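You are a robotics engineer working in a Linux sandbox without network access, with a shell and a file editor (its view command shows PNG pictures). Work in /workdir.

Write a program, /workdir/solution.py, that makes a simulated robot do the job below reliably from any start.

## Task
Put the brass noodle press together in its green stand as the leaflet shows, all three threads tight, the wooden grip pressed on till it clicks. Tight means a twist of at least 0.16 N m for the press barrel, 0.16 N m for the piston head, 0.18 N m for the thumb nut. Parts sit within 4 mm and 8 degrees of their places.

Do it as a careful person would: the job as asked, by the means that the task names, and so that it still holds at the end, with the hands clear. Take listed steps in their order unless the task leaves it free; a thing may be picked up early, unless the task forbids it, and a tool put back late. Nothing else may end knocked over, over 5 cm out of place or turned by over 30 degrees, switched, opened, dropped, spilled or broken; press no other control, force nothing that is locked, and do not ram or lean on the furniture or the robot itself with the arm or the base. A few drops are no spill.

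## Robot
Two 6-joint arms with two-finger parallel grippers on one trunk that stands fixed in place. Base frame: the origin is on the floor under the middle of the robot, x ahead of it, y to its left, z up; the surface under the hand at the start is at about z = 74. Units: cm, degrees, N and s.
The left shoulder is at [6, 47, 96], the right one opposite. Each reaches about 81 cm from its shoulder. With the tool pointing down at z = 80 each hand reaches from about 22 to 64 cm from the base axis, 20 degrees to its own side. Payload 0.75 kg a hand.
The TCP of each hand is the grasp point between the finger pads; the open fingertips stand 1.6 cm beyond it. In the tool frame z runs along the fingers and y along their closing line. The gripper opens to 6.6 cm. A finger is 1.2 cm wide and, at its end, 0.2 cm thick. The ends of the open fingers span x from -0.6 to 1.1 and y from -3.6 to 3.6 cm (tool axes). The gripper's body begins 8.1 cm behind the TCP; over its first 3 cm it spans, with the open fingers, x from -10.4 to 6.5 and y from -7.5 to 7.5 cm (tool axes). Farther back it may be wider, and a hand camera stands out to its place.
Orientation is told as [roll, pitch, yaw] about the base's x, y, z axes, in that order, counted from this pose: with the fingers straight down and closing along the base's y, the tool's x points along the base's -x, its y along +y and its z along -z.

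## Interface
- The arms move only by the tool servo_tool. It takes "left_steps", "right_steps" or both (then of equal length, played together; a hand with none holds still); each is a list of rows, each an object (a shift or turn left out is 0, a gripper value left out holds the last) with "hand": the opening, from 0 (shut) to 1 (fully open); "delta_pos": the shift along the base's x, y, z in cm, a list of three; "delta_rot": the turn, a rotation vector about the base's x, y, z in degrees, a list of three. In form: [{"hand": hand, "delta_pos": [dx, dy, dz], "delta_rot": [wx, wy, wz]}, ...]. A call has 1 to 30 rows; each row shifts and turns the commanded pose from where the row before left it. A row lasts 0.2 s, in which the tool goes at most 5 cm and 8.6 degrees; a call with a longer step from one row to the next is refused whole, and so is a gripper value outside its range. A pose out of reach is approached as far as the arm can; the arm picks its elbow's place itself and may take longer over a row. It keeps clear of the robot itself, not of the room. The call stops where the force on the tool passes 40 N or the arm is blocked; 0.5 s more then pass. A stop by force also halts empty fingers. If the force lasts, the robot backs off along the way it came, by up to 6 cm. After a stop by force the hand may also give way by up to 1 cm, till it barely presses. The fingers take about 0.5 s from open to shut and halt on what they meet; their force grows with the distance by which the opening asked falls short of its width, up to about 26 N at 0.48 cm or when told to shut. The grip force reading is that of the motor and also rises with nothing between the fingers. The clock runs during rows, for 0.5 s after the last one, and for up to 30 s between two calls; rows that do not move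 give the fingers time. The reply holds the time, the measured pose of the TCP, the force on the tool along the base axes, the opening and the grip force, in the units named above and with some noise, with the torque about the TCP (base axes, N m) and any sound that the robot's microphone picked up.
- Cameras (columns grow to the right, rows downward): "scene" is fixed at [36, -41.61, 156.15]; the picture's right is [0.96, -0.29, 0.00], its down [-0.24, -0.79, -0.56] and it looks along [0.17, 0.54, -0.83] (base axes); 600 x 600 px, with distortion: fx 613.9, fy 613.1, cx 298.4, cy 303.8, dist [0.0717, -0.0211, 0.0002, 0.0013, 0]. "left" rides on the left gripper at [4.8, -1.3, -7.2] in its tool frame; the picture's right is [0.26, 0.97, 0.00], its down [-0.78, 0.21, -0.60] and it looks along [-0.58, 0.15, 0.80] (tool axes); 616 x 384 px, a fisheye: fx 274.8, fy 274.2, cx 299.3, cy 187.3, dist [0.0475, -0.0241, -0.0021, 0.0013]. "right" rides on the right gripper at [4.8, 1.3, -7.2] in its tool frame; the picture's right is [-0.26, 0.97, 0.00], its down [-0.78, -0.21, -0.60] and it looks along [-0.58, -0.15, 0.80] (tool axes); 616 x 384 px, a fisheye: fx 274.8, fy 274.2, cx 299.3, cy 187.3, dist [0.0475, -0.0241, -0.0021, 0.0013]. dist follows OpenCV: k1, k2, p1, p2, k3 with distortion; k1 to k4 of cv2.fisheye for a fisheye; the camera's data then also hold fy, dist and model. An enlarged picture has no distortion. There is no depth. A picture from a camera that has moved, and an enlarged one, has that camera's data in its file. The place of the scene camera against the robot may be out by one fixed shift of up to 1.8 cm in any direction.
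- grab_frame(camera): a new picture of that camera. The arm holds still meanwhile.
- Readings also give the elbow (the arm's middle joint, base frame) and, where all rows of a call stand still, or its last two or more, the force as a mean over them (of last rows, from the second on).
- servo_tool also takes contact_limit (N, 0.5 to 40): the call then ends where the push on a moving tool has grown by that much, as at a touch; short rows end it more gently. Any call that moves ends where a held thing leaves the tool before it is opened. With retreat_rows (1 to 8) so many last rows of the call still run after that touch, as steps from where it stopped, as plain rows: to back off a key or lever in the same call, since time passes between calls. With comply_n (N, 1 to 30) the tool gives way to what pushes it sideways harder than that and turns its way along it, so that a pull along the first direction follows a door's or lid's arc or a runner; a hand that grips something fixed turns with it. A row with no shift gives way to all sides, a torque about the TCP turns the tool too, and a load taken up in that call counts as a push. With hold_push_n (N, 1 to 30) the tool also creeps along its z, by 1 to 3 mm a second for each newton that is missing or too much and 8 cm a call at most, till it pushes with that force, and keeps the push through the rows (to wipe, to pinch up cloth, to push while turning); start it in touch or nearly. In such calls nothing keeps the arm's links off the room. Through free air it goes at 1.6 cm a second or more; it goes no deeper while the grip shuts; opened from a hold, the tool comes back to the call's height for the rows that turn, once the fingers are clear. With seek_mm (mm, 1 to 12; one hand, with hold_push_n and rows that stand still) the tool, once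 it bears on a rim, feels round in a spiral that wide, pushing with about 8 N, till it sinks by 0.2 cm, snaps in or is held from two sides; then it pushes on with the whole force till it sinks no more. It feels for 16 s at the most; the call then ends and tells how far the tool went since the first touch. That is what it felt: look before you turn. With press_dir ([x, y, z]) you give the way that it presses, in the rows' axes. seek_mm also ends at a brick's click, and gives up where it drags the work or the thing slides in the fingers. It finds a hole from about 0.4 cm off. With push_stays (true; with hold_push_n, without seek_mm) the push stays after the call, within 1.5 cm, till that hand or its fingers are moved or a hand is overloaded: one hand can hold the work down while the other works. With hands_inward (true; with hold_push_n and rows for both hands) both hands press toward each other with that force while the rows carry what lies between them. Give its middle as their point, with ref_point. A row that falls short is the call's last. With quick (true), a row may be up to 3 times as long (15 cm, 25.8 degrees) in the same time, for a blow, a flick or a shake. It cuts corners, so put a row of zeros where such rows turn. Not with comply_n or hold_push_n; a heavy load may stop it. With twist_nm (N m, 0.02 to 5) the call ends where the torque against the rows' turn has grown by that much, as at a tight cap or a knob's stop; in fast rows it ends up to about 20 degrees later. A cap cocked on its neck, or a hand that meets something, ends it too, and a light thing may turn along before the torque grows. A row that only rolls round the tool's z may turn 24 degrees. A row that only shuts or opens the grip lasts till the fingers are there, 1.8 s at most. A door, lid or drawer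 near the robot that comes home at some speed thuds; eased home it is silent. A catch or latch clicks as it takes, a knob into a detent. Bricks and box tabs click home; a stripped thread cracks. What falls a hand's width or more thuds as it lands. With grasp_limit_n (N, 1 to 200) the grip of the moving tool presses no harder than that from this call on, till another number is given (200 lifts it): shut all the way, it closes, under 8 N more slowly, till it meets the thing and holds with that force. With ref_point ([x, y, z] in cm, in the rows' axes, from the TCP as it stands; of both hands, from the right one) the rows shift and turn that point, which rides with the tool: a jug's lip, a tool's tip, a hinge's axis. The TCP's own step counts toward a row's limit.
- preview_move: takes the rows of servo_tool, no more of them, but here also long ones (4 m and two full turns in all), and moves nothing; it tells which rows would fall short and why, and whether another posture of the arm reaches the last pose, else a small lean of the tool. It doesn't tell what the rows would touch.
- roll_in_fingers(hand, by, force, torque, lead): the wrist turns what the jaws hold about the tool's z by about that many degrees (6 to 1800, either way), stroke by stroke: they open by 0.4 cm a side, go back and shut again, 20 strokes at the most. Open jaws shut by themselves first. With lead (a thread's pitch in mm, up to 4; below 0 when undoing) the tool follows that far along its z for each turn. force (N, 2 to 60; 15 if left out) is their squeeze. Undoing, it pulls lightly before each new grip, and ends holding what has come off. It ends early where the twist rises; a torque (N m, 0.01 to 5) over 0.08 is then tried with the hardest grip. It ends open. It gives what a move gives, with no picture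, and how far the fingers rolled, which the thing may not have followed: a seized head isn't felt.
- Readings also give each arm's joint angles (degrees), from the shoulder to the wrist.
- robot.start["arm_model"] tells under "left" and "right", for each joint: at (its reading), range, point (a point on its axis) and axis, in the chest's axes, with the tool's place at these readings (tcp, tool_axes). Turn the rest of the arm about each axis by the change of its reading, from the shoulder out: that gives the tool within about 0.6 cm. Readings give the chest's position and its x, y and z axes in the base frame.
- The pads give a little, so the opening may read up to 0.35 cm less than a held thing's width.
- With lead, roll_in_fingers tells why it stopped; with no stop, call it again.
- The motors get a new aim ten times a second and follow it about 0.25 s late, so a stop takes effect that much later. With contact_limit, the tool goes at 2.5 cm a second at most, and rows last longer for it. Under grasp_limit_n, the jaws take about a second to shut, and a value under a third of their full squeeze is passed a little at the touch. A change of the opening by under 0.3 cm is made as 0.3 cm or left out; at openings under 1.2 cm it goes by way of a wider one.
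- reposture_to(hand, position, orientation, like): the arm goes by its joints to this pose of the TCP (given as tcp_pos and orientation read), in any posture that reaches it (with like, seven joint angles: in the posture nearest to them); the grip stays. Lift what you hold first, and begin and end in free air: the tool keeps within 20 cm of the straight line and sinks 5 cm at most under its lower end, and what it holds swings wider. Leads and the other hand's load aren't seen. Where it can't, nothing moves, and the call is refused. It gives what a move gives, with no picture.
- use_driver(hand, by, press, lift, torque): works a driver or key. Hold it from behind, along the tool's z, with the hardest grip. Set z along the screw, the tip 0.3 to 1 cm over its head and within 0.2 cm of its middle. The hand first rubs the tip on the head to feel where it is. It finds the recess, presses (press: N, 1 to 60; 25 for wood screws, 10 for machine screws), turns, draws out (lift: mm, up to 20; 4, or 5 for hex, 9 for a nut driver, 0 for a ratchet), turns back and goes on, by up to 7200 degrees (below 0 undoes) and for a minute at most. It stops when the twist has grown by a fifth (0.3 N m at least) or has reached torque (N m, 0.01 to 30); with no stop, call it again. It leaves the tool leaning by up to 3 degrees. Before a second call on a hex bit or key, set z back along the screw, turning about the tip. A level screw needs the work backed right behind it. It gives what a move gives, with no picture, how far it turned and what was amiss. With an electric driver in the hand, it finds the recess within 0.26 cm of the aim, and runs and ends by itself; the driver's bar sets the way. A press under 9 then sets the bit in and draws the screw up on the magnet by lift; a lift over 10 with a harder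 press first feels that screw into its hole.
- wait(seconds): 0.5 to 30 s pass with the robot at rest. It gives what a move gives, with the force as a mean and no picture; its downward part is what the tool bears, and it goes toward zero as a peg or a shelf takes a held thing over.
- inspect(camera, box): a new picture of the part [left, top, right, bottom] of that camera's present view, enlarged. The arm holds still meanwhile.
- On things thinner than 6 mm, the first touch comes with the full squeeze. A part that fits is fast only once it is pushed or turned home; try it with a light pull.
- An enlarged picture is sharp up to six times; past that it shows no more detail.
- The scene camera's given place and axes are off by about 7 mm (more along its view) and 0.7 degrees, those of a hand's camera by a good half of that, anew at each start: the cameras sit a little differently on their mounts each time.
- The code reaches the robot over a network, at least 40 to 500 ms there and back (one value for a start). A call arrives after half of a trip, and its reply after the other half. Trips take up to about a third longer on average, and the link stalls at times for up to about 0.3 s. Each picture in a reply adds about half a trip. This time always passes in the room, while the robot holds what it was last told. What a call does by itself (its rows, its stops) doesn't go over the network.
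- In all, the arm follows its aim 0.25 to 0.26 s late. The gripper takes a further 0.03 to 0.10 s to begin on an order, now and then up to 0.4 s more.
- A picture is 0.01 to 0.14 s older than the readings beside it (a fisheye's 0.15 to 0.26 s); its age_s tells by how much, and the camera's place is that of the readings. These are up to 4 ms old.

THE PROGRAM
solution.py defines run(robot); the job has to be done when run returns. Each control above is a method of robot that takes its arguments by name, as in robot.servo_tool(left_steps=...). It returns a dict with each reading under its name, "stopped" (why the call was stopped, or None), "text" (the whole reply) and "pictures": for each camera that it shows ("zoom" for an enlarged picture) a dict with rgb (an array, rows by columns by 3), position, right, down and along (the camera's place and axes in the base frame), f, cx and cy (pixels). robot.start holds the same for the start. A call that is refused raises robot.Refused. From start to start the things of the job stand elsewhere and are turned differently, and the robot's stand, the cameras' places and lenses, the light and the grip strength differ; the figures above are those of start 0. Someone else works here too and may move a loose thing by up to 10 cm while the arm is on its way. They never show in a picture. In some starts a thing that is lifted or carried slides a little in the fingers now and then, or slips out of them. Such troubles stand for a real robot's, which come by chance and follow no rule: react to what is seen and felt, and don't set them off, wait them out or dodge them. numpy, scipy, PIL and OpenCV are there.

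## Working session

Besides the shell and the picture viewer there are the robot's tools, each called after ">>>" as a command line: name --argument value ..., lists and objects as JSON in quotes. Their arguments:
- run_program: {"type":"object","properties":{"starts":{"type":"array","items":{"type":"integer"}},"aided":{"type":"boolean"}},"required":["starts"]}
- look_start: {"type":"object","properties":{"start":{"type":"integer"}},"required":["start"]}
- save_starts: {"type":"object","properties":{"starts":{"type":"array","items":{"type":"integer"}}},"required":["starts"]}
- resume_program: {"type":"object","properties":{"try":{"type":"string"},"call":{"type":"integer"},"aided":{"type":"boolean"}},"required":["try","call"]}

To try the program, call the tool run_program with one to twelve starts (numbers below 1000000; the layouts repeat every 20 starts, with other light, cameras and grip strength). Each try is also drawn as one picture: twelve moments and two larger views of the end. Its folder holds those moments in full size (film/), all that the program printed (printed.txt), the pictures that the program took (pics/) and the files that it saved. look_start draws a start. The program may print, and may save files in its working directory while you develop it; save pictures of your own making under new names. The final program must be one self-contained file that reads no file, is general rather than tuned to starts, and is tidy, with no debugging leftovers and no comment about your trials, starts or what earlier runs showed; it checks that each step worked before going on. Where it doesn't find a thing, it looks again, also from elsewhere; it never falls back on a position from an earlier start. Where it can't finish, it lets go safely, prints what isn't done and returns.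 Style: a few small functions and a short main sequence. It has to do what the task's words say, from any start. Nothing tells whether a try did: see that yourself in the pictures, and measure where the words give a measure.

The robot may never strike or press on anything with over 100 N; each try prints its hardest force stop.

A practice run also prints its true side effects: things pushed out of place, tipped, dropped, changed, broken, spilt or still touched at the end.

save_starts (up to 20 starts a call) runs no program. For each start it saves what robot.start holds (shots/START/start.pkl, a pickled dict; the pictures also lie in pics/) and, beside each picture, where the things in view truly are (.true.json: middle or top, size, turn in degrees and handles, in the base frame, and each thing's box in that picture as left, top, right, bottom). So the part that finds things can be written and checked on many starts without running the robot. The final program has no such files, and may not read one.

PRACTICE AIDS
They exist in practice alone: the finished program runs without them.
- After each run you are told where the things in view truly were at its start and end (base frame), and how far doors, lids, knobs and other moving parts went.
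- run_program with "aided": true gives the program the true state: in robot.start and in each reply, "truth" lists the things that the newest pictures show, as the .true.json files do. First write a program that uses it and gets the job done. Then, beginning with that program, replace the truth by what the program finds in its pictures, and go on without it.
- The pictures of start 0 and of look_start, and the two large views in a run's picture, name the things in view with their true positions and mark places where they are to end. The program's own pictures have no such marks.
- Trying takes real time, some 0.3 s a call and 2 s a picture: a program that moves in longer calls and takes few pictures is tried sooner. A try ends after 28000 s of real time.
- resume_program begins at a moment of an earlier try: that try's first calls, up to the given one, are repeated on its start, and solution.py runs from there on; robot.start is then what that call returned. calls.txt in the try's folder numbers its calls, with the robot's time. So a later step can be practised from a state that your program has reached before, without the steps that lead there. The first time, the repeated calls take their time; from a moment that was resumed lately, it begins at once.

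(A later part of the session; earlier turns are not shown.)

View /workdir/runs/051_start32/film.png

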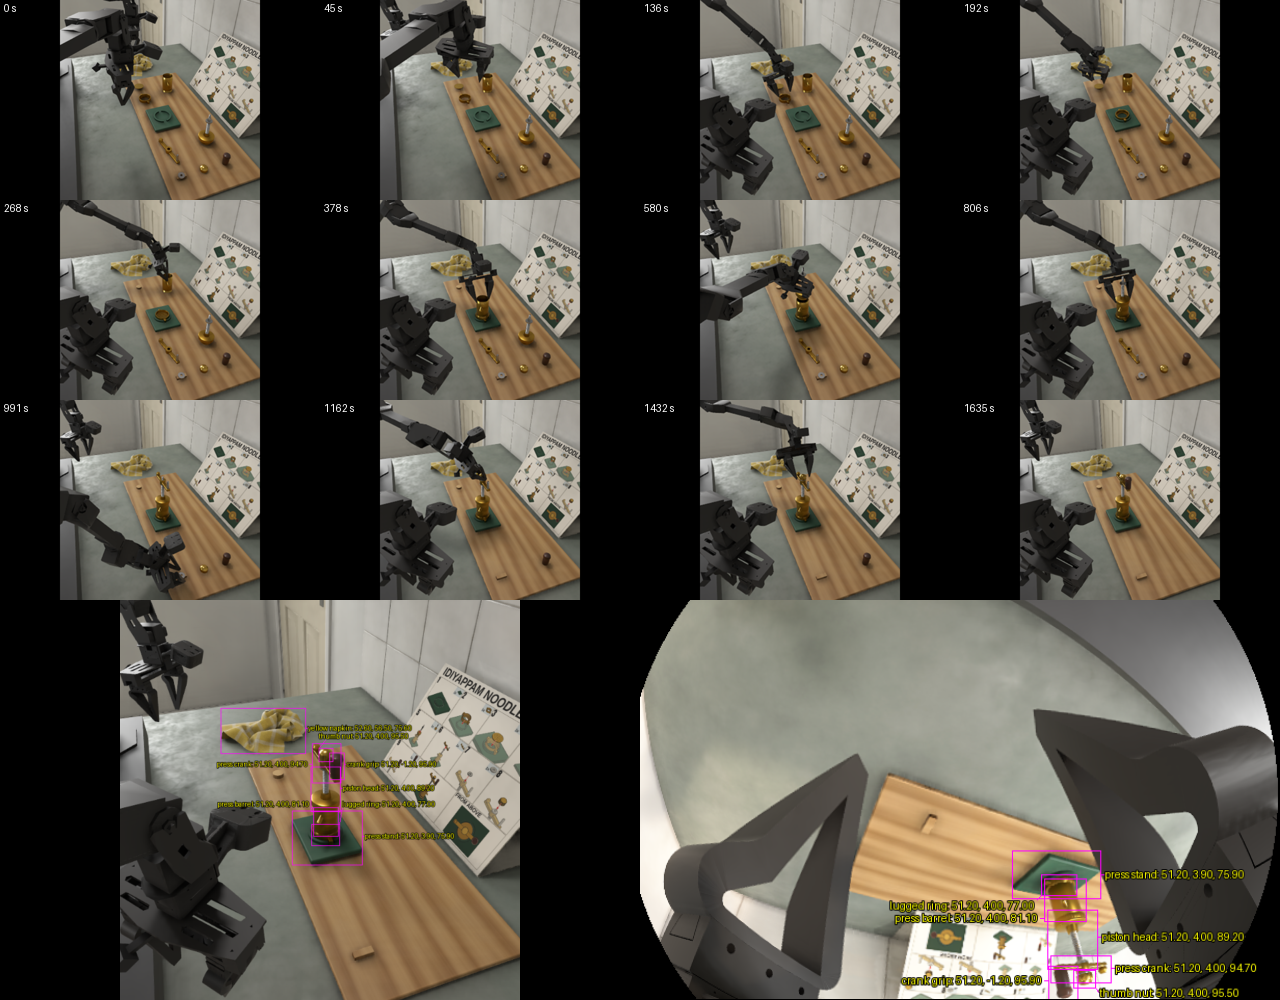

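```bash
cd /workdir && cat dev/wrap.py; cat dev/lib.py; ls runs | tail -40; sed -n 1,80p runs/049_start20/notes.txt | cut -c1-220
```

```text
# ======== development hooks
import pickle, time, builtins
np.set_printoptions(precision=2, suppress=True, linewidth=200)
NOTES = open("notes.txt", "w", buffering=1)
def note(*a): print(*a, file=NOTES)
class Log:
    def __init__(s, r): s.r = r; s.start = r.start; s.Refused = r.Refused; s.log = [('start', {}, {k: v for k, v in r.start.items() if k != 'pictures'})]; s.truth = {}; s.last = r.start
    def __getattr__(s, n):
        def f(**k):
            o = getattr(s.r, n)(**k); s.log.append((n, k, {a: b for a, b in o.items() if a != 'pictures'})); s.last = o
            if 'pictures' in o and 'zoom' in o['pictures']: s.pic = {a: b for a, b in o['pictures']['zoom'].items() if a != 'rgb'}
            if o.get('truth'): s.truth = {x['name'].split()[-1]: x for x in o['truth']}
            ex = [l for l in o['text'].split('\n') if l and not l.startswith(('left_', 'right_', 'time_s', 'chest', 'truth')) and 'f, cx and cy' not in l and 'joints allow' not in l]
            if ex and n not in ('grab_frame', 'inspect'): note('   >>', len(s.log) - 1, n, ' | '.join(ex)[:300])
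            return o
        return f
LOOKS = []; G = {}
HALF = dict(stand=1.05, ring=.75, disc=.1, barrel=4.2, head=6.45, crank=1.85, washer=.15, nut=.9, grip=2.25)
def error(bench, name, T=None):
    t = G['robot'].truth.get(name); T = bench[name].pose if T is None else T
    if not t: return None
    S = pose((51.1, 4, 74.9), UP * -90) @ inv(bench['stand'].pose) @ T if G.get('cal') else T
    c = apply(S, UP * HALF[name]); e = c - t['centre']
    if tilt_of(S) < 2: e[2] = S[2, 3] - t['foot_top_z'][0]
    return np.r_[e, wrap(bearing(S[:, 0]) - t['yaw'], 180) if name in ('ring', 'crank', 'stand') else 0, tilt_of(S), t['tilt']]
_refine = refine
def refine(view, thing, T):
    out = _refine(view, thing, T); G.setdefault('fits', []).append((view.pose, view.screens, thing.pose, thing.doubt, T, out, getattr(G.get('robot'), 'pic', None))); return out
_look = Bench.look
def look(self, camera, name, *slack):
    before = self[name].pose; G['fits'] = []; ok = _look(self, camera, name, *slack); r = G['robot']; G['fit'] = max(G['fits'], key=lambda f: f[5][2]); T, doubt, match = G['fit'][5]
    e = error(self, name, T)
    note(f"  look {len(r.log)-1} {camera.name} {name} {'held' if self[name].hand else ''} {ok} m={match:.2f} moved", gap(before, T), 'sd', np.sqrt(doubt.diagonal()[:3]), 'ERR', e)
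    LOOKS.append(dict(call=len(r.log) - 1, cam=camera.name, name=name, held=bool(self[name].hand), ok=ok, pic=G['fit'][6], view=G['fit'][0], prior=G['fit'][2], doubt=G['fit'][3], start=G['fit'][4], T=T, match=match,
        others={t.name: t.pose for t in self.others(name)}, hand=camera.arm.pose if camera.arm else None, opening=float(camera.arm['opening']) if camera.arm else None, q=camera.arm.q if camera.arm else None,
        truth=r.truth.get(name), stand=self['stand'].pose, cal=G.get('cal'), err=e))
    return ok
Bench.look = look
def traced(f, after=None):
    def g(*a, **k):
        r = G['robot']; t0 = time.time(); n0 = len(r.log) - 1
        if len(a) > 1 and isinstance(a[1], str): G['part'] = a[1]
        args = [x if isinstance(x, (str, int, float, bool)) else getattr(x, 'side', '') for x in a]
        note(f"{f.__name__} {args} call {n0} t={r.log[-1][2].get('time_s')}")
        try: out = f(*a, **k)
        except Trouble as e:
            note(f"{f.__name__} TROUBLE {e} call {len(r.log)-1}"); raise
        if after: after(out, *a)
        return out
    return g
def after_cal(out, bench):
    G['cal'] = True
    for a in bench.arms: note('  ', a.side, 'off', a.offset, 'mount', gap(a.camera.given, a.camera.mount))
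    note('   stand', gap(pose((51.1, 4, 74.9), UP * -90), bench['stand'].pose))
def after_survey(out, bench, names, *a):
    S = pose((51.1, 4, 74.9), UP * -90) @ inv(bench['stand'].pose)
    for n in names: note('   found', n, (apply(S, bench[n].pose[:3, 3]), round(bearing((S @ bench[n].pose)[:, 0]))) if n in bench.things else None)
def keep(tag):
    def f(out, bench, *a):
        state = dict(things={n: (t.local, t.doubt, t.hand and t.hand.side, getattr(t, 'origin', None)) for n, t in bench.things.items()}, spots=bench.spots, homes=bench.homes, scene=bench.scene.mount,
            arms={a.side: (a.offset, a.trim, a.aim, a.q, a.camera.given, a.camera.mount, {k: v for k, v in a.reply.items() if k != 'pictures'}) for a in bench.arms})
        pickle.dump(state, open(f"state_{len(G['robot'].log)-1}_{tag}_{a[0] if a and isinstance(a[0], str) else ''}.pkl", 'wb'))
    return f
take_stock = traced(take_stock, lambda o, b: (note('   board', b.spots.min(0), b.spots.max(0), len(b.spots)), keep('stock')(o, b))); holes_show = traced(holes_show, lambda o, *a: note('   holes', o))
_calibrate = calibrate; calibrate = traced(calibrate, after_cal); survey = traced(survey, lambda *a: (after_survey(*a), keep('survey')(*a)))
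locate = traced(locate); fit = traced(fit, keep('fit')); tighten = traced(tighten, keep('tight')); take = traced(take); put_back = traced(put_back, keep('back')); lay = traced(lay); push_flat = traced(push_flat); search_round = traced(search_round, lambda o, b, n: note('   search', o, b[n].middle, 'tilt', round(tilt_of(b[n].pose)), 'dir', round(bearing(b[n].pose[:, 2])), tr())); place = traced(place); set_down = traced(set_down, lambda o, *a: note('   seated', o)); let_go = traced(let_go)
plan = traced(plan, lambda o, *a: o and note('   plan', o[0].side, 'heading', round(bearing(o[1][:, 2])), 'turn', o[2]))
plan_strokes = traced(plan_strokes, lambda o, *a: note('   strokes', o[0].side, o[1], round(o[2]), round(o[3])))
def arm_traced(name, show):
    f = getattr(Arm, name)
    def g(self, *a, **k):
        n0 = len(G['robot'].log); out = f(self, *a, **k); G.get('quiet') or note(f"    {name} {self.side} calls {n0}-{len(G['robot'].log)-1}", *show(self, out, *a, **k)); return out
    setattr(Arm, name, g)
arm_traced('settle', lambda s, o, T, p, w: ('miss', s.miss(T, p), 'rot', gap(s.pose, T)[3:]))
arm_traced('lower', lambda s, o, T, p: ('miss', s.miss(T, p), 'F', s['force']))
arm_traced('grip', lambda s, o, w: (w, '->', o, tr()))
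def tr():
    t = G['robot'].truth.get(G.get('part')); return f"TRUE {t['centre']} yaw {t['yaw']} tilt {t['tilt']}" if t else ''
def yaws(): return {n: t['yaw'] for n, t in G['robot'].truth.items() if n in ('ring', 'barrel', 'head', 'crank', 'nut')}
_stroke, _swing = Wrench.stroke, Wrench.swing
def stroke(self, turn, **k):
    r = G['robot']; n0 = len(r.log); y0 = yaws(); h = bearing(self.arm.pose[:, 2]); G['quiet'] = True
    try: out = _stroke(self, turn, **k)
    finally: G['quiet'] = False
    y1 = yaws(); names = ['nut', 'crank', 'head', 'barrel', 'ring'][{'nut': 0, 'head': 2, 'barrel': 3}[self.name]:]
    t = {x['name'].split()[-1]: x for x in r.log[-2][2].get('truth', [])}.get(self.name, {})
    note(f"    stroke {n0 + 1} {self.name} {self.arm.side} from {h:.0f} asked {turn:.0f} {k.get('twist_nm', '-')} hand {out[0]:.0f} {'STOP' if out[1] else ''} |", *[f"{n} {wrap(y0[n] - y1[n]):.0f}" for n in names if n in y0 and n in y1],
         '| tilt', t.get('tilt'), t.get('centre'), 'miss', self.arm.miss(self.at(bearing(self.arm.pose[:, 2])), self.point), 'grip', r.log[n0][2].get(self.arm.side + '_gripper_force'))
    return out
def swing(self, heading):
    n0 = len(G['robot'].log); _swing(self, heading); n = len(G['robot'].log) - n0
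    if n > 1: note(f"      swing to {heading:.0f} took {n}", self.arm.miss(self.at(heading), self.point), 'trim', self.arm.trim)
Wrench.stroke, Wrench.swing = stroke, swing
_go = Arm.go
def go(self, *path):
    _go(self, *path); GOES.append((len(G['robot'].log) - 1, self.side, gap(self.pose, path[-1]), self.q, self.trim.copy()))
Arm.go = go; GOES = []
_send = Arm.send
def send(self, aims, hand=None, **k):
    out = _send(self, aims, hand, **k); SENDS.append((len(G['robot'].log) - 1, self.side, self.aim, self.q, self.trim.copy())); return out
Arm.send = send; SENDS = []
_run = run
def run(robot):
    robot = G['robot'] = Log(robot); t0 = time.time(); pickle.dump(robot.start, open('start.pkl', 'wb'))
    try: (globals().get('experiment') or _run)(robot)
    finally:
        pickle.dump(robot.log, open('log.pkl', 'wb')); pickle.dump(SENDS, open('sends.pkl', 'wb')); pickle.dump(GOES, open('goes.pkl', 'wb')); pickle.dump(LOOKS, open('looks.pkl', 'wb')); print('calls', len(robot.log), 'real', round(time.time() - t0))
def restore(robot, path):
    state = pickle.load(open(path, 'rb')); first = pickle.load(open(state_start(path), 'rb'))
    start = robot.start; robot.start = first; bench = Bench(robot); robot.start = start
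    bench.spots, bench.scene.mount = state['spots'], state['scene']; G['cal'] = True; bench.homes = state.get('homes', {})
    for a in bench.arms: a.offset, a.trim, a.aim, a.q, a.camera.given, a.camera.mount, a.reply = state['arms'][a.side]
    for n, (T, doubt, hand, origin) in state['things'].items():
        t = bench.things[n] = Thing(n, T, 1, 1, 1); t.doubt = doubt; t.origin = origin; t.hand = next((a for a in bench.arms if a.side == hand), None)
    return bench
def state_start(path): return path.rsplit('/', 1)[0] + '/start.pkl'
import pickle,json,time,glob,sys,os,types
exec(''.join(open(f).read() for f in sorted(glob.glob('/workdir/src/*.py'))))
np.set_printoptions(precision=2,suppress=True,linewidth=200)
TRUE=dict(ring=(48.1,20,74.9,-80),disc=(48.1,31,75.9,-90),crank=(47.1,-13.2,74.9,-78),washer=(47.1,-24,75.7,-90),barrel=(61.1,24,74.9,-105),head=(62.1,-13,74.9,-90),nut=(55.1,-24,74.9,-90),grip=(63.1,-24,74.9,-90),stand=(51.1,4,74.9,-90))
TP={k:pose(v[:3],(0,0,v[3])) for k,v in TRUE.items()}
def load(f):
    p=json.load(open(f.replace('.png','.json'))); p['rgb']=cv2.imread(f)[...,::-1].copy(); return p
def draw(v,solids,T,im=None,col=(0,255,255)):
    if im is None: im=np.clip(v.image,0,255).astype(np.uint8)[...,::-1].copy()
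    P,n=v.edges(solids,T,v.screens)
    for p in v.pixels(apply(T,P)):
        if abs(p).max()<5000: cv2.circle(im,tuple(np.round(p*16).astype(int)),16,col,-1,cv2.LINE_AA,4)
    return im
def label(im,t):
    cv2.putText(im,t,(4,22),0,.7,(0,0,0),4,cv2.LINE_AA); cv2.putText(im,t,(4,22),0,.7,(255,255,255),1,cv2.LINE_AA); return im
def mont(ims,cols,size=400,out='/tmp/m.png'):
    ims=[cv2.resize(np.pad(i,((0,max(i.shape[:2])-i.shape[0]),(0,max(i.shape[:2])-i.shape[1]),(0,0))),(size,size),interpolation=cv2.INTER_AREA) for i in ims]; ims+=[ims[0]*0]*(-len(ims)%cols)
    cv2.imwrite(out,np.vstack([np.hstack(ims[i:i+cols]) for i in range(0,len(ims),cols)]))
def fake(n): return types.SimpleNamespace(start=pickle.load(open(f'/workdir/shots/{n}/start.pkl','rb')))
def restore(path):
    state=pickle.load(open(path,'rb')); own=path.rsplit('/',1)[0]+'/start.pkl'; bench=Bench(types.SimpleNamespace(start=pickle.load(open(own,'rb'))) if os.path.exists(own) else fake(int(path.split('_start')[1].split('/')[0])))
    bench.spots, bench.scene.mount = state['spots'], state['scene']; bench.homes=state.get('homes',{})
    for a in bench.arms: a.offset, a.trim, a.aim, a.q, a.camera.given, a.camera.mount, a.reply = state['arms'][a.side]
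    for n, (T, doubt, hand, origin) in state['things'].items():
        t = bench.things[n] = Thing(n, T, 1, 1, 1); t.doubt = doubt; t.origin = origin; t.hand = next((a for a in bench.arms if a.side == hand), None)
    return bench
037_start8
037_start9
038_start19
039_start1
039_start9
040_start1
041_start1
042_start4
043_start4
044_start18
045_start1
046_start4
047_start1
048_start8
049_start20
049_start21
049_start22
049_start23
049_start24
049_start25
049_start26
049_start27
049_start28
049_start29
049_start30
049_start31
050_start21
050_start24
051_start32
051_start33
051_start34
051_start35
051_start36
051_start37
051_start38
051_start39
051_start40
051_start41
051_start42
051_start43
calibrate [''] call 4 t=None
  look 6 left stand  True m=0.52 moved [ 1.35 -2.55  0.3  -0.79 -1.59 -1.16] sd [0.04 0.03 0.06] ERR [ 0.45 -0.96  0.41 -0.66  1.7   0.  ]
  look 8 left stand  True m=0.55 moved [ 0.12 -0.06  0.21  0.31  0.38  0.01] sd [0.02 0.02 0.03] ERR [-0.27  0.79  0.15  0.52  0.49  0.  ]
  look 10 left stand  True m=0.58 moved [ 0.16  0.03  0.06 -0.07 -0.16 -0.07] sd [0.   0.01 0.02] ERR [ 0.18  0.47 -0.05  0.48  0.17  0.  ]
  look 12 left stand  True m=0.55 moved [ 0.    0.    0.08 -0.02 -0.19  0.07] sd [0.01 0.03 0.02] ERR [-0.04  0.5  -0.01  0.65  0.19  0.  ]
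  look 14 left stand  True m=0.54 moved [ 0.02  0.04 -0.05  0.02 -0.01 -0.05] sd [0.05 0.05 0.05] ERR [-0.04  0.55 -0.2   0.5   0.02  0.  ]
  look 16 left stand  True m=0.56 moved [-0.02  0.01  0.06 -0.04 -0.17  0.07] sd [0.02 0.   0.01] ERR [-0.02  0.51 -0.14  0.57  0.17  0.  ]
  look 18 left stand  True m=0.55 moved [0.02 0.03 0.02 0.03 0.   0.06] sd [0.01 0.   0.02] ERR [ 0.    0.55 -0.24  0.56  0.03  0.  ]
  look 21 right stand  True m=0.65 moved [ 0.77 -1.71 -0.15 -2.27 -0.74 -1.86] sd [0.03 0.03 0.06] ERR [ 0.75 -1.16 -0.34 -1.36  2.39  0.  ]
  look 23 right stand  True m=0.63 moved [ 0.03 -0.12  0.02 -0.15  0.09 -0.03] sd [0.02 0.02 0.03] ERR [ 0.04  0.41 -0.2   0.49  0.18  0.  ]
  look 25 right stand  True m=0.62 moved [ 0.01 -0.01  0.   -0.37  0.45  0.32] sd [0.02 0.   0.01] ERR [-0.11  0.39 -0.2   0.64  0.58  0.  ]
  look 27 right stand  True m=0.61 moved [-0.01 -0.05  0.   -0.15  0.28  0.13] sd [0.02 0.01 0.02] ERR [ 0.02  0.5  -0.19  0.64  0.32  0.  ]
  look 29 right stand  True m=0.61 moved [-0.04  0.05  0.21 -0.09 -0.05 -0.14] sd [0.06 0.05 0.05] ERR [ 0.03  0.65 -0.    0.47  0.1   0.  ]
  look 31 right stand  True m=0.59 moved [ 0.05  0.05 -0.01 -0.05  0.04 -0.01] sd [0.01 0.03 0.02] ERR [-0.01  0.51 -0.21  0.35  0.07  0.  ]
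  look 33 right stand  True m=0.61 moved [-0.03 -0.    0.01 -0.04 -0.02 -0.04] sd [0.01 0.02 0.02] ERR [-0.07  0.48 -0.16  0.35  0.05  0.  ]
   left off [-0.82  0.13  0.02  0.44  1.24  0.23] mount [ 0.26  0.12 -0.09 -0.11  0.03 -0.01]
   right off [-0.44 -0.47  0.41  2.58 -1.18 -1.98] mount [ 0.36 -0.08  0.43 -0.01 -0.06 -0.05]
   stand [-0.03  0.49 -0.17  0.    0.    0.39]
survey ['', ''] call 33 t=None
   found ring (array([48.28, 19.85, 74.42]), -80)
   found disc (array([48.06, 31.02, 75.93]), 0)
   found barrel (array([61.34, 23.89, 74.52]), 0)
   found head (array([ 61.98, -12.79,  75.08]), 0)
   found crank (array([ 47.16, -13.28,  74.77]), -78)
   found washer (array([ 47.45, -24.56,  74.81]), 0)
   found nut (array([ 55.18, -24.01,  74.72]), 0)
   found grip (array([ 63.36, -24.21,  74.37]), 0)
fit ['', 'ring'] call 42 t=None
locate ['', 'ring'] call 42 t=None
  look 45 left ring  True m=0.34 moved [-0.21  0.1   0.43  0.02 -0.02 -0.01] sd [0.01 0.01 0.03] ERR [-0.02 -0.05 -0.05 -0.06  0.14  0.  ]
plan ['', 'ring'] call 45 t=None
   plan left heading -67 turn 0
take ['', 'ring', '', 'left', ''] call 45 t=None
    grip left calls 46-46 6.6 -> 6.6 TRUE [48.1, 20.0, 75.6] yaw -80.0 tilt 0
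  look 48 left ring  True m=0.42 moved [ 0.01  0.02  0.05  0.11 -0.1  -0.03] sd [0.01 0.   0.01] ERR [-0.05 -0.    0.07  0.03  0.32  0.  ]
    settle left calls 49-51 miss [-0.04  0.1   0.14] rot [0.09 0.48 0.19]
  look 52 left ring  True m=0.44 moved [ 0.01  0.01 -0.   -0.04 -0.01  0.04] sd [0.01 0.   0.01] ERR [-0.04  0.    0.07  0.08  0.28  0.  ]
    settle left calls 53-53 miss [ 0.08 -0.06 -0.12] rot [ 0.15  0.6  -0.06]
    lower left calls 54-56 miss [ 0.31 -0.18 -0.02] F [-6.9  3.6  3.6]
    grip left calls 57-57 0 -> 5.64 TRUE [48.0, 19.9, 75.7] yaw -80.0 tilt 0
place ['', 'ring', 0] call 57 t=143.3
set_down ['', 'ring', 0] call 58 t=148.9
  look 59 left ring held True m=0.52 moved [-0.12 -0.04  0.   -0.07 -0.06 -0.4 ] sd [0.01 0.01 0.01] ERR [0.02 0.01 0.07 0.38 0.31 0.  ]
  look 60 left stand  True m=0.53 moved [ 0.03  0.03 -0.    0.16  0.23  0.1 ] sd [0.01 0.01 0.01] ERR [0. 0. 0. 0. 0. 0.]
    settle left calls 61-63 miss [-0.07  0.01 -0.18] rot [-0.35  0.17 -0.14]
  look 64 left ring held True m=0.55 moved [ 0.05 -0.04  0.02 -0.07 -0.09  0.07] sd [0.01 0.   0.01] ERR [0.   0.05 0.   0.21 0.5  0.  ]
  look 65 left stand  True m=0.52 moved [ 0.01 -0.   -0.01  0.05  0.08 -0.03] sd [0.01 0.   0.01] ERR [0. 0. 0. 0. 0. 0.]
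    settle left calls 66-72 miss [ 0.13  0.13 -0.07] rot [-0.34  0.12 -0.22]
    lower left calls 73-74 miss [ 0.18 -0.09 -0.04] F [-5.4  3.1  2.8]
  look 75 left ring held True m=0.57 moved [ 0.04 -0.02  0.03  0.01 -0.1   0.1 ] sd [0.01 0.01 0.01] ERR [-0.04  0.07  0.07  0.34  0.42  0.  ]
   seated True
    grip left calls 76-76 6.6 -> 6.6 TRUE [51.0, 4.0, 77.0] yaw -90.0 tilt 0
  look 78 left ring  True m=0.58 moved [-0.09  0.03  0.06  0.3   0.11  0.35] sd [0.01 0.   0.01] ERR [0.01 0.03 0.06 0.35 0.21 0.  ]
fit ['', 'disc'] call 78 t=None
locate ['', 'disc'] call 78 t=None
  look 80 left disc  True m=0.63 moved [-0.05 -0.06 -0.01 -0.01 -0.03  0.  ] sd [0.01 0.01 0.04] ERR [-0.1  -0.06 -0.09  0.    0.48  0.  ]
plan ['', 'disc'] call 82 t=None
   plan left heading 50 turn 345
take ['', 'disc', '', 'left', ''] call 82 t=None
    grip left calls 83-83 6.6 -> 6.6 TRUE [48.1, 31.0, 76.0] yaw -90.0 tilt 0
  look 85 left disc  True m=0.57 moved [-0.08  0.01  0.06  0.15  0.06  0.01] sd [0.01 0.01 0.02] ERR [-0.17 -0.06 -0.02  0.    0.37  0.  ]
    settle left calls 86-89 miss [-0.   -0.04  0.02] rot [-0.05 -0.07  0.19]
  look 90 left disc  True m=0.63 moved [ 0.    0.   -0.01  0.01  0.02  0.  ] sd [0.01 0.01 0.01] ERR [-0.17 -0.06 -0.03  0.    0.35  0.  ]
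    settle left calls 91-90 miss [ 0.11 -0.01  0.  ] rot [-0.06 -0.19  0.18]
    lower left calls 91-94 miss [ 0.14 -0.17  0.01] F [-2.   1.   3.4]
    grip left calls 95-95 0 -> 4.58 TRUE [48.1, 31.3, 76.0] yaw -95.0 tilt 0
place ['', 'disc', 345] call 95 t=221.5
set_down ['', 'disc', 345] call 96 t=228.3
  look 97 left disc held True m=0.62 moved [ 0.4  -0.14 -0.01  0.02 -0.31  0.09] sd [0.01 0.02 0.02] ERR [-0.05  0.04  0.05  0.    0.67  1.  ]
  look 98 left ring  True m=0.60 moved [-0.02  0.03 -0.06  0.16  0.23 -0.02] sd [0.01 0.01 0.01] ERR [-0.01  0.06  0.    0.33  0.25  0.  ]
    settle left calls 99-102 miss [-0.03 -0.07 -0.1 ] rot [0.15 0.82 0.11]
  look 103 left disc held True m=0.66 moved [ 0.03 -0.03 -0.   -0.05 -0.08 -0.01] sd [0.01 0.02 0.01] ERR [-0.06  0.01  0.01  0.    1.28  1.  ]
  look 104 left ring  True m=0.61 moved [-0.01 -0.01  0.    0.14  0.15  0.07] sd [0.01 0.01 0.01] ERR [-0.01  0.05  0.    0.39  0.44  0.  ]
    settle left calls 105-106 miss [0.01 0.03 0.11] rot [0.27 0.91 0.21]
    settle left calls 107-113 miss [ 0.03 -0.18 -0.22] rot [0.36 0.96 0.21]
  look 114 left disc held True m=0.77 moved [ 0.05 -0.02 -0.01 -0.01 -0.06  0.11] sd [0.01 0.02 0.02] ERR [-0.01  0.02  0.01  0.    1.45  1.  ]
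   seated True
    grip left calls 115-115 6.3 -> 6.28 TRUE [51.0, 4.1, 76.7] yaw 160.0 tilt 0
  look 117 left disc  True m=0.46 moved [ 0.02  0.1   0.01  0.04  0.01 -0.  ] sd [0.03 0.03 0.03] ERR [0.   0.06 0.02 0.   0.34 0.  ]
fit ['', 'barrel'] call 117 t=None
```

```bash
cd /workdir && sed -n 1,332p src/f_job.py
```

```text
# ---------------------------------------------------------------- putting parts in place

@dataclass
class Part:
    base: str           # what it goes on
    seat: tuple         # where its foot rests once it is set down, in the axes of that thing
    leans: tuple        # how far the fingers may lean from plumb
    height: float       # how far over its foot they hold it
    back: float         # how far the TCP stays short of its axis
    width: float        # how wide it is there
    drop: float = 0.0   # how far over its seat the fingers have to let it go
    period: int = 5     # it fits again after a turn by so many degrees
    pitch: float = 0.0  # of its thread
    support: str = ""   # what it lies on, since it is too flat to be taken off the board by a leaning hand
    aside: float = 0.0  # how far from its axis the fingers hold it

    @property
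    def opening(self):
        return min(self.width + 2.2, 6.6)


PARTS = {
    "ring": Part("stand", (0, 0, 1.4), (25, 35, 43), 1.4, 1.3, 5.76, drop=0.3, period=180),
    "disc": Part("ring", (0, 0, 0.3), (25, 35, 43), 0.2, 1.4, 4.8, drop=1.9, support="pedestal"),
    "barrel": Part("ring", (0, 0, 1.1), (25, 35, 45), 7.8, 1.0, 4.96, pitch=0.2),
    "head": Part("barrel", (0, 0, 6.5), (43, 52), 2.5, 0.9, 5.78, pitch=0.2),
    "crank": Part("head", (0, 0, 10.1), (47, 51), 1.4, 0.9, 2.26, period=360),
    "washer": Part("head", (0, 0, 11.6), (43, 47), 0.5, 1.0, 2.16, drop=0.75, support="block"),
    "nut": Part("head", (0, 0, 12.5), (43, 47), 1.3, 0.9, 2.55, pitch=0.1),
    "grip": Part("crank", (5.2, 0, 0.8), (43, 52), 2.4, 0.6, 2.1),
}


def seat(bench, name, turn=0):
    """The pose of a part that is set down in its place."""
    part = PARTS[name]
    return pose(apply(bench[part.base].pose, part.seat), UP * (bearing(bench["stand"].pose[:, 0]) + turn))


def room(hand, T, points):
    """The least distance between the blocks of a hand at pose T and the given points."""
    points = apply(inv(T), points[norm(points - T[:3, 3], axis=1) < 22])
    return min(block.distance(points).min(initial=9) for block in hand)


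def strain(arm, T, part, points):
    """Grows as coming down to a grasp nears the arm's limits or the given points; over 1 it is unsafe."""
    hands = gripper(part.width), gripper(part.opening)
    clear = min(room(hand, raised(T, dz), points) for hand in hands for dz in (0, 2, 5, 9))
    return np.exp(-min(arm.ease(T), arm.ease(raised(T, 5))) / 8) + np.exp(-(clear + 0.3) / 0.5) + (clear < -0.08)


def grasps(bench, name, arm, lean):
    """The ways for an arm to take a part and bring it to its seat: (cost, arm, hand pose, turn in the seat)."""
    part, thing, goal = PARTS[name], bench[name], seat(bench, name)
    points, own = np.vstack([other.outline() for other in bench.others(name)]), thing.outline(1)
    grasp, place = apply(thing.pose, UP * part.height), apply(goal, UP * (part.height + part.drop))
    costs = {swing: strain(arm, leaning(place, lean, arm.facing(place) + swing, part.back), part, points)
             for swing in range(-90, 91, 5)}
    for heading in arm.facing(grasp) + np.arange(-110, 111, 5):
        T = leaning(grasp, lean, heading, part.back)
        cost = strain(arm, T, part, np.vstack([points, own]))
        swing = heading + bearing(goal[:, 0]) - bearing(thing.pose[:, 0]) - arm.facing(place)
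        for turn in range(0, 360, part.period):
            yield cost + costs.get(5 * round(wrap(swing + turn) / 5), 9), arm, T, turn


def plan(bench, name):
    """The easiest safe grasp, by the nearer arm and with the part's usual lean unless that comes hard; or None."""
    arms, options = sorted(bench.arms, key=lambda arm: norm(bench[name].pose[:3, 3] - arm.points[1])), []
    for arm, lean in product(arms, PARTS[name].leans):
        options += grasps(bench, name, arm, lean)
        cost, *best = min(options, key=lambda option: option[0])
        if cost < 0.7:
            break
    return best if cost < 2 else None


def in_sight(bench, name):
    return name in bench.things and bench.look(overlook(bench, bench[name].middle).camera, name, 0.6, 0.3, 0.2, 2)


def locate(bench, name):
    """Looks at a part from above; if it is not as it was last seen, it is sought nearby, then all over the board."""
    trusted, bench.lost = name not in bench.lost, bench.lost - {name}
    if trusted and in_sight(bench, name):
        return
    if name in bench.things and search_round(bench, name) and in_sight(bench, name):
        return
    for by_hand in (False, True):
        bench.things.pop(name, None)
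        survey(bench, [name], by_hand)
        if in_sight(bench, name):
            return
    raise Trouble(f"the {name} is not to be seen")


def note_home(bench, name):
    """Notes where a part stands at first, and how its support lies, so that the fingers pass beside that."""
    thing, support = bench[name], PARTS[name].support
    bench.homes[name] = pose(thing.pose[:3, 3], UP * bearing(thing.pose[:, 0]))
    if support:
        camera = overlook(bench, thing.middle).camera
        view = camera.view(camera.box(thing.outline(), 2))
        view.screens.append((thing.solids[0], thing.pose))
        height = Thing(support, np.eye(4)).outline()[:, 2].max()
        grain, turns = view.grain(thing.pose), [thing.pose @ pose(-UP * height, UP * yaw) for yaw in range(0, 180, 3)]
        bench.things[support] = Thing(support, max(turns, key=lambda T: view.agrees(grain, SHAPES[support], T)))


def take(bench, name, part, arm, T):
    """Comes down to a grasp by sight and shuts the fingers on the part."""
    thing = bench[name]
    take_turn(bench, arm).grip(part.opening)
    travel(bench, arm, raised(T, 4))
    for _ in range(2):
        before = thing.middle
        if not bench.look(arm.camera, name, 0.12, 0.08, 0.15, 0.5):
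            raise Trouble(f"the {name} is no longer under the hand")
        T = pose(thing.middle - before) @ T
        point = apply(T, (0, 0, part.back))
        arm.settle(raised(T, 2), point + 2 * UP, 0.12)
    if arm.lower(T, point) > 1.2 or abs(arm.grip(0) + 0.1 - part.width) > 0.4:
        raise Trouble(f"the fingers missed the {name}")
    thing.ride(arm)


def hand_over_seat(bench, name, turn, height):
    """The hand pose that has the held part plumb at a height over its seat, and the place of its foot then."""
    goal = raised(seat(bench, name, turn), height)
    return goal @ inv(bench[name].local), goal[:3, 3]


def set_down(bench, name, turn):
    """Lines the held part up over its seat by sight and lowers it as far as the fingers can; tells whether it did."""
    part, arm = PARTS[name], bench[name].hand
    rim = bench[part.base].outline()[:, 2].max() - seat(bench, name)[2, 3]
    for slack, within in ((1, 0.1), (0.15, 0.05)):
        if not bench.look(arm.camera, name, 0.25 * slack, 0.25 * slack, 3 * slack, 2 * slack):
            raise Trouble(f"the {name} is not seen in the hand")
        bench.look(arm.camera, part.base, 0.15 * slack, 0.05, 0.2, 2 * slack)
        arm.settle(*hand_over_seat(bench, name, turn, max(rim + 0.9, part.drop + 0.4)), within)
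    if part.drop < rim:
        arm.lower(*hand_over_seat(bench, name, turn, part.drop))
    else:
        arm.settle(*hand_over_seat(bench, name, turn, part.drop), 0.06)
    bench.look(arm.camera, name, 0.15, 0.2, 2, 1)
    return seated(bench, name, part.drop)


def seated(bench, name, height=0.0):
    T, goal, period = bench[name].pose, raised(seat(bench, name), height), PARTS[name].period
    miss = gap(goal, T)
    return norm(miss[:2]) < 0.35 and miss[2] < 0.3 and tilt_of(T) < 5 and abs(wrap(miss[5], period)) < 5


def press_home(bench, name):
    """Presses the held part down, a little harder with each step, till it is heard to snap on."""
    arm, place = bench[name].hand, seat(bench, name)[:3, 3]
    for _ in range(25):
        miss = place - bench[name].pose[:3, 3]
        arm.move(arm.shifted([*(0.8 * miss[:2]), -0.4]))
        if any(sound in arm.reply["text"] for sound in ("snap", "click")):
            return
    raise Trouble(f"the {name} does not click")


def place(bench, name, turn):
    part, thing, arm = PARTS[name], bench[name], bench[name].hand
    above = bench[part.base].outline()[:, 2].max() - seat(bench, name)[2, 3] + 3
    travel(bench, arm, hand_over_seat(bench, name, turn, above)[0])
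    for _ in range(3):
        if set_down(bench, name, turn):
            break
        arm.go(raised(arm.pose, seat(bench, name)[2, 3] + above - thing.pose[2, 3]))
    else:
        raise Trouble(f"the {name} does not go into its place")
    if name == "grip":
        press_home(bench, name)
        arm.go(raised(arm.pose, 0.05))
    thing.ride(None)
    thing.pose = seat(bench, name, turn)
    arm.grip(min(part.width + 1.5, 6.6))
    arm.go(raised(arm.pose, 2.5))
    seen = holes_show(arm.camera, thing.pose) if name == "disc" else bench.look(arm.camera, name, 0.15, 0.15, 1, 2)
    if not (seen and seated(bench, name)):
        raise Trouble(f"the {name} is not in its place")


# ---------------------------------------------------------------- mishaps

def lay(bench, thing, goal):
    """Sets a held part down at a pose on the board and lets it go."""
    arm, foot = thing.hand, goal[:3, 3]
    travel(bench, arm, raised(goal @ inv(thing.local), 3))
    bench.look(arm.camera, thing.name, 0.25, 0.25, 4, 2)
    T = goal @ inv(thing.local)
    arm.settle(raised(T, 1.2), foot + 1.2 * UP, 0.12)
    arm.lower(raised(T, -0.15), foot - 0.15 * UP)
    thing.ride(None)
    thing.pose = goal
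    arm.grip(min(arm["opening"] + 1.5, 6.6))


def let_go(bench):
    """Leaves both hands empty and clear; a part that is still held goes back to where it was taken from."""
    for thing in bench.things.values():
        if thing.hand and thing.hand.grip(0) > 0.4:
            lay(bench, thing, thing.origin)
        elif thing.hand:
            thing.ride(None)
            thing.pose = pose(bench.on_board(thing.pose[:3, 3]))
    for arm in bench.arms:
        if arm["opening"] < 6.4:
            arm.grip(min(arm["opening"] + 1.5, 6.6))
        park(bench, arm)
        arm.grip(6.6)


def goals_for(bench, name, arm, points):
    """Where an arm may put a fallen part, each with a cost: upright at its home or at the nearest vacant one, or else
    lying there with its top towards the arm, so that it can be stood up next."""
    part, home = PARTS[name], bench.homes[name]
    vacant = [T[:3, 3] for T in bench.homes.values() if not part.support and norm(points - T[:3, 3], axis=1).min() > 5]
    for spot in {tuple(home[:3, 3]), tuple(min([home[:3, 3], *vacant], key=lambda spot: norm(spot - arm.points[1])))}:
        for yaw in range(0, 360, 15):
            yield abs(wrap(yaw, part.period)) / 180, pose(spot, UP * (bearing(home[:, 0]) + yaw))
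        for T in [T for tilt in TILTS[name] if 60 < abs(tilt) < 120 for T in stances(name, tilt, 30)]:
            yield 1.2 + abs(wrap(bearing(-T[:, 2]) - arm.facing(spot))) / 90, pose(spot) @ T


def way_home(bench, name, part, arm):
    """The best way for an arm to take a fallen part and put it right: (cost, arm, hand pose, the part's new pose)."""
    thing, hold, best = bench[name], (part.aside, 0, part.height), (9, arm, None, None)
    points, own = np.vstack([other.outline() for other in bench.others(name)]), apply(inv(thing.pose), thing.outline())
    own = own[norm(own[:, :2] - hold[:2], axis=1) > part.width / 2 + 0.3]
    body = np.vstack([block.hull.points + (0.7 * block.skin, 0, 0.7 * block.skin) for block in gripper(0)[2:]])

    def cost(P, grasp):
        T = P @ grasp
        clear = apply(T, body)[:, 2].min() - bench["stand"].pose[2, 3]
        if clear < 0.2 or abs(T[2, 1]) > 0.35 or arm.ease(T) < 0:
            return 9
        total = np.exp(-clear) + 6 * T[2, 1] ** 2 + strain(arm, T, part, np.vstack([points, apply(P, own)]))
        return total if total < 1.5 else 9

    holds = [leaning(hold, lean, heading, part.back) @ pose(turn=UP * roll)
             for lean, heading, roll in product(range(0, 150, 5), range(0, 360, 15), (0, 180))]
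    costs = [cost(thing.pose, grasp) + (180 - tilt_of(grasp)) / 25 * bool(part.support) for grasp in holds]
    for index, (extra, goal) in product(np.argsort(costs), goals_for(bench, name, arm, points)):
        if (total := costs[index] + extra) < best[0] and (total := total + cost(goal, holds[index])) < best[0]:
            best = total, arm, thing.pose @ holds[index], goal
    return best


def put_back(bench, name):
    """Takes a fallen part as it lies, with the fingertips down on the board, and puts it right."""
    part = replace(PARTS[name], back=PARTS[name].back - 0.3)
    if name == "crank":
        part = replace(part, aside=5.2, height=2.7, width=0.8, back=0.9)
    cost, arm, T, goal = min((way_home(bench, name, part, arm) for arm in bench.arms), key=lambda way: way[0])
    if cost > 3.5:
        raise Trouble(f"no hand can stand the {name} up")
    take(bench, name, part, arm, T)
    lay(bench, bench[name], goal)


def push_flat(bench, name):
    """Pushes a flat part that leans on its support off it, by its high edge."""
    thing = bench[name]
    arm, downhill = overlook(bench, thing.middle), unit(thing.pose[:3, 2] * (1, 1, 0))
    point = thing.middle - (PARTS[name].width / 2 + 0.7) * downhill + 0.3 * UP
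    poses = [leaning(point, lean, arm.facing(point), 1.7) for lean in range(0, 40, 5)]
    T = max(poses, key=lambda T: min(arm.ease(T), 15))
    arm.grip(0)
    travel(bench, arm, raised(T, 3))
    arm.settle(raised(T, 1.5), point + 1.5 * UP, 0.12)
    arm.lower(T, point)
    arm.go(pose(3.2 * downhill) @ arm.pose)
    arm.go(raised(arm.pose, 4))
    arm.grip(6.6)


def fit(bench, name):
    """Brings a part to its seat, unless it is there already; one that has fallen or lies badly is first put right."""
    for _ in range(5):
        locate(bench, name)
        if name not in bench.homes:
            note_home(bench, name)
        if seated(bench, name):
            return
        T, flat = bench[name].pose, PARTS[name].support
        tipped, low = tilt_of(T) > 8, flat and T[2, 3] < bench.homes[name][2, 3] - 0.4
        fallen = (tipped or low) and norm(gap(T, seat(bench, name))[:3]) > 2
        if not fallen and (way := plan(bench, name)):
            arm, T, turn = way
            take(bench, name, PARTS[name], arm, T)
            return place(bench, name, turn)
        (push_flat if flat and tipped else put_back)(bench, name)
        bench.lost.add(name)
    raise Trouble(f"the {name} does not come to lie right")


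# ---------------------------------------------------------------- threads

THREAD = 0.62  # how far a threaded part sinks from its seat till it is tight
TWIST = 0.13   # N m, the rise that tells the end of a thread
NIP = 15       # a stroke so short that slipping fingers cannot tip the work


def plan_strokes(bench, name):
    """The arm, the lean and the first and last heading that give a long and safe stroke round a part."""
    part, options = PARTS[name], []
    points = np.vstack([thing.outline() for thing in bench.things.values()])
    axis, hand = apply(bench[name].pose, UP * (part.height - THREAD)), gripper(part.opening)
    points = points[norm(points - axis, axis=1) > part.width / 2 + 1]
    for arm, lean in product(bench.arms, range(30, 51, 2)):
        margins = []
        for heading in arm.facing(axis) + np.arange(45, -46, -15):
            T = leaning(axis, lean, heading, part.back)
            margin = min(arm.ease(T), arm.ease(raised(T, 2)), 15 * room(hand, T, points))
            margins = margins + [margin] if margin > 3 else []
            if (span := 15 * (len(margins) - 1)) >= 30:
                options.append((span + 3 * min(margins), arm, lean, heading + span, heading))
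    if not options:
        raise Trouble(f"no hand can turn the {name}")
    return best_of(options)[1:]


@dataclass
```

```bash
cd /workdir && for d in runs/049_start* runs/050_start*; do echo "== $d"; for p in barrel head nut; do awk -v p=$p '
/^place/ && index($0,p){inplace=1} 
inplace && /grip (left|right)/ && /TRUE/ {rel=$0; sub(/.*TRUE/,"",rel); inplace=0}
$1=="stroke" && $3==p {n++; for(i=1;i<=NF;i++) if($i=="|"){ s+=$(i+2); last=last" "$(i+2); break}; c=$0; sub(/.*tilt/,"",c); sub(/miss.*/,"",c)}
END{print "  ",p,"released",rel,"| strokes",n,"sum",s,"end",c, "|", substr(last,length(last)-25)}' $d/notes.txt; done; done
```

```text
== runs/049_start20
   barrel released  [51.0, 4.0, 81.7] yaw -122.0 tilt 0 | strokes 17 sum 1135 end  0 [51.1, 3.9, 81.1]  |  90 90 90 90 90 52 0 4 0 0
   head released  [51.2, 3.9, 89.8] yaw -65.0 tilt 0 | strokes 16 sum 1083 end  0 [51.2, 4.0, 89.2]  | 89 89 90 89 90 89 12 1 0 1
   nut released  [51.2, 4.0, 96.1] yaw -109.0 tilt 0 | strokes 29 sum 2172 end  0 [51.2, 3.9, 95.5]  |  87 92 89 91 89 15 2 1 1 0
== runs/049_start21
   barrel released  [51.1, 4.0, 81.7] yaw -82.0 tilt 0 | strokes 17 sum 1139 end  0 [51.1, 4.0, 81.1]  | 90 90 90 91 90 57 -2 6 1 0
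   head released  [51.1, 3.9, 89.8] yaw -110.0 tilt 0 | strokes 17 sum 1123 end  0 [51.2, 4.1, 89.2]  |  89 90 90 90 91 21 9 7 0 0
   nut released  | strokes  sum  end  | 
== runs/049_start22
   barrel released  [51.1, 4.1, 81.7] yaw -125.0 tilt 0 | strokes 17 sum 1136 end  0 [51.1, 3.9, 81.0]  | 91 90 90 90 90 53 -1 3 0 1
   head released  [51.1, 3.9, 89.8] yaw -61.0 tilt 0 | strokes 16 sum 1084 end  0 [51.1, 4.1, 89.2]  | 88 90 89 90 89 89 2 12 1 0
   nut released  [51.2, 4.1, 96.1] yaw -115.0 tilt 0 | strokes 29 sum 2189 end  0 [51.2, 4.0, 95.5]  |  89 87 91 88 91 59 0 2 1 0
== runs/049_start23
   barrel released  [51.1, 4.0, 81.7] yaw -124.0 tilt 0 | strokes 17 sum 1134 end  0 [51.2, 4.0, 81.1]  |  89 90 90 89 90 53 2 4 0 0
   head released  [51.2, 4.0, 89.8] yaw -59.0 tilt 0 | strokes 16 sum 1082 end  0 [51.1, 4.1, 89.2]  |  90 89 91 89 90 85 3 8 1 1
   nut released  [51.2, 4.0, 96.1] yaw -106.0 tilt 0 | strokes 28 sum 2176 end  0 [51.2, 4.1, 95.5]  | 93 89 90 89 91 89 14 4 1 0
== runs/049_start24
   barrel released  | strokes  sum  end  | 
   head released  | strokes  sum  end  | 
   nut released  | strokes  sum  end  | 
== runs/049_start25
   barrel released  [51.1, 4.1, 81.7] yaw -125.0 tilt 0 | strokes 16 sum 1082 end  1 [51.1, 4.0, 81.1]  | 90 91 89 90 90 89 2 5 -1 1
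   head released  [51.2, 3.9, 89.8] yaw -65.0 tilt 0 | strokes 18 sum 1105 end  0 [51.2, 4.1, 89.2]  |  91 90 92 91 13 -3 3 1 0 0
   nut released  [51.2, 4.1, 96.1] yaw -106.0 tilt 0 | strokes 28 sum 2184 end  0 [51.2, 4.1, 95.5]  | 92 88 92 88 93 88 27 0 0 0
== runs/049_start26
   barrel released  [51.2, 4.0, 81.7] yaw -122.0 tilt 0 | strokes 17 sum 1133 end  2 [51.0, 4.0, 81.1]  | 90 90 89 90 91 53 1 3 0 -1
   head released  [51.2, 4.0, 89.8] yaw -60.0 tilt 0 | strokes 16 sum 1084 end  1 [51.0, 4.1, 89.2]  |  89 89 89 90 89 83 8 7 1 0
   nut released  [51.2, 4.1, 96.1] yaw -106.0 tilt 0 | strokes 29 sum 2175 end  0 [51.3, 4.0, 95.5]  |  90 90 89 92 88 12 1 3 1 1
== runs/049_start27
   barrel released  [51.1, 4.0, 81.7] yaw -122.0 tilt 0 | strokes 17 sum 1083 end  1 [51.3, 3.9, 81.1]  | 9 91 89 90 90 90 4 0 1 0 1
   head released  [51.1, 3.9, 89.8] yaw -70.0 tilt 0 | strokes 17 sum 1080 end  0 [51.2, 3.8, 89.2]  | 9 88 89 88 88 88 1 9 5 0 0
   nut released  [51.2, 3.8, 96.1] yaw -104.0 tilt 0 | strokes 28 sum 2176 end  0 [51.2, 3.8, 95.5]  | 92 88 93 87 93 88 12 7 0 0
== runs/049_start28
   barrel released  [51.0, 4.0, 81.7] yaw -121.0 tilt 0 | strokes 17 sum 1134 end  0 [51.1, 4.0, 81.0]  | 90 89 90 89 90 53 -1 6 0 0
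   head released  [51.2, 3.9, 89.8] yaw -70.0 tilt 0 | strokes 16 sum 1080 end  0 [51.2, 3.9, 89.2]  | 90 89 90 90 90 78 2 11 1 0
   nut released  [51.2, 3.9, 96.1] yaw -110.0 tilt 0 | strokes 34 sum 2176 end  0 [51.2, 3.9, 95.5]  |  86 23 0 -4 3 2 3 -3 3 0 0
== runs/049_start29
   barrel released  [51.0, 4.0, 81.7] yaw -124.0 tilt 0 | strokes 16 sum 1135 end  0 [51.1, 4.0, 81.1]  | 90 89 90 90 89 90 56 4 0 0
   head released  [51.1, 3.9, 89.8] yaw -70.0 tilt 0 | strokes 16 sum 1081 end  0 [51.2, 3.9, 89.2]  |  90 89 89 89 89 86 5 8 0 0
   nut released  [51.2, 3.9, 96.1] yaw -75.0 tilt 0 | strokes 28 sum 2172 end  0 [51.2, 3.9, 95.5]  | 92 89 91 88 92 88 15 6 0 1
== runs/049_start30
   barrel released  [51.0, 4.0, 81.7] yaw -124.0 tilt 0 | strokes 17 sum 1136 end  0 [51.1, 4.1, 81.1]  |  90 90 90 89 90 57 2 3 0 1
   head released  [51.1, 4.1, 89.8] yaw -65.0 tilt 0 | strokes 17 sum 1081 end  0 [51.1, 4.1, 89.2]  |  89 90 90 90 89 3 10 1 0 0
   nut released  [51.2, 4.0, 96.1] yaw -104.0 tilt 0 | strokes 28 sum 2177 end  0 [51.2, 4.0, 95.5]  | 93 88 93 87 92 87 15 5 1 0
== runs/049_start31
   barrel released  [51.0, 4.0, 81.7] yaw -126.0 tilt 0 | strokes 17 sum 1134 end  0 [51.1, 4.0, 81.1]  |  90 89 89 90 89 58 1 2 1 1
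   head released  [51.1, 3.9, 89.8] yaw -66.0 tilt 0 | strokes 17 sum 1082 end  1 [51.0, 4.1, 89.2]  | 7 89 89 89 90 89 5 7 6 1 0
   nut released  [51.2, 4.0, 96.1] yaw -107.0 tilt 0 | strokes 29 sum 2174 end  0 [51.1, 4.0, 95.5]  |  87 93 88 92 88 16 2 2 0 1
== runs/050_start21
   barrel released  [51.1, 4.0, 81.7] yaw -125.0 tilt 0 | strokes 17 sum 1134 end  0 [51.1, 4.0, 81.1]  | 90 90 90 90 89 56 -2 6 0 1
   head released  [51.1, 3.9, 89.8] yaw -65.0 tilt 0 | strokes 16 sum 1082 end  0 [51.2, 4.1, 89.2]  | 90 91 90 90 90 87 -2 3 0 0
   nut released  [51.2, 4.1, 96.1] yaw -96.0 tilt 0 | strokes 28 sum 2182 end  0 [51.2, 4.1, 95.5]  | 0 89 91 90 90 89 12 15 1 1
== runs/050_start24
   barrel released  [51.2, 4.1, 81.7] yaw -125.0 tilt 0 | strokes 17 sum 1135 end  0 [51.1, 4.0, 81.1]  | 90 90 90 90 90 53 -1 6 0 1
   head released  [51.2, 3.9, 89.8] yaw -61.0 tilt 0 | strokes 16 sum 1083 end  0 [51.1, 4.1, 89.2]  |  90 90 89 91 90 85 4 3 0 0
   nut released  [51.2, 4.1, 96.1] yaw -106.0 tilt 0 | strokes 28 sum 2176 end  0 [51.2, 4.1, 95.5]  | 88 90 88 92 88 92 26 9 1 1
```

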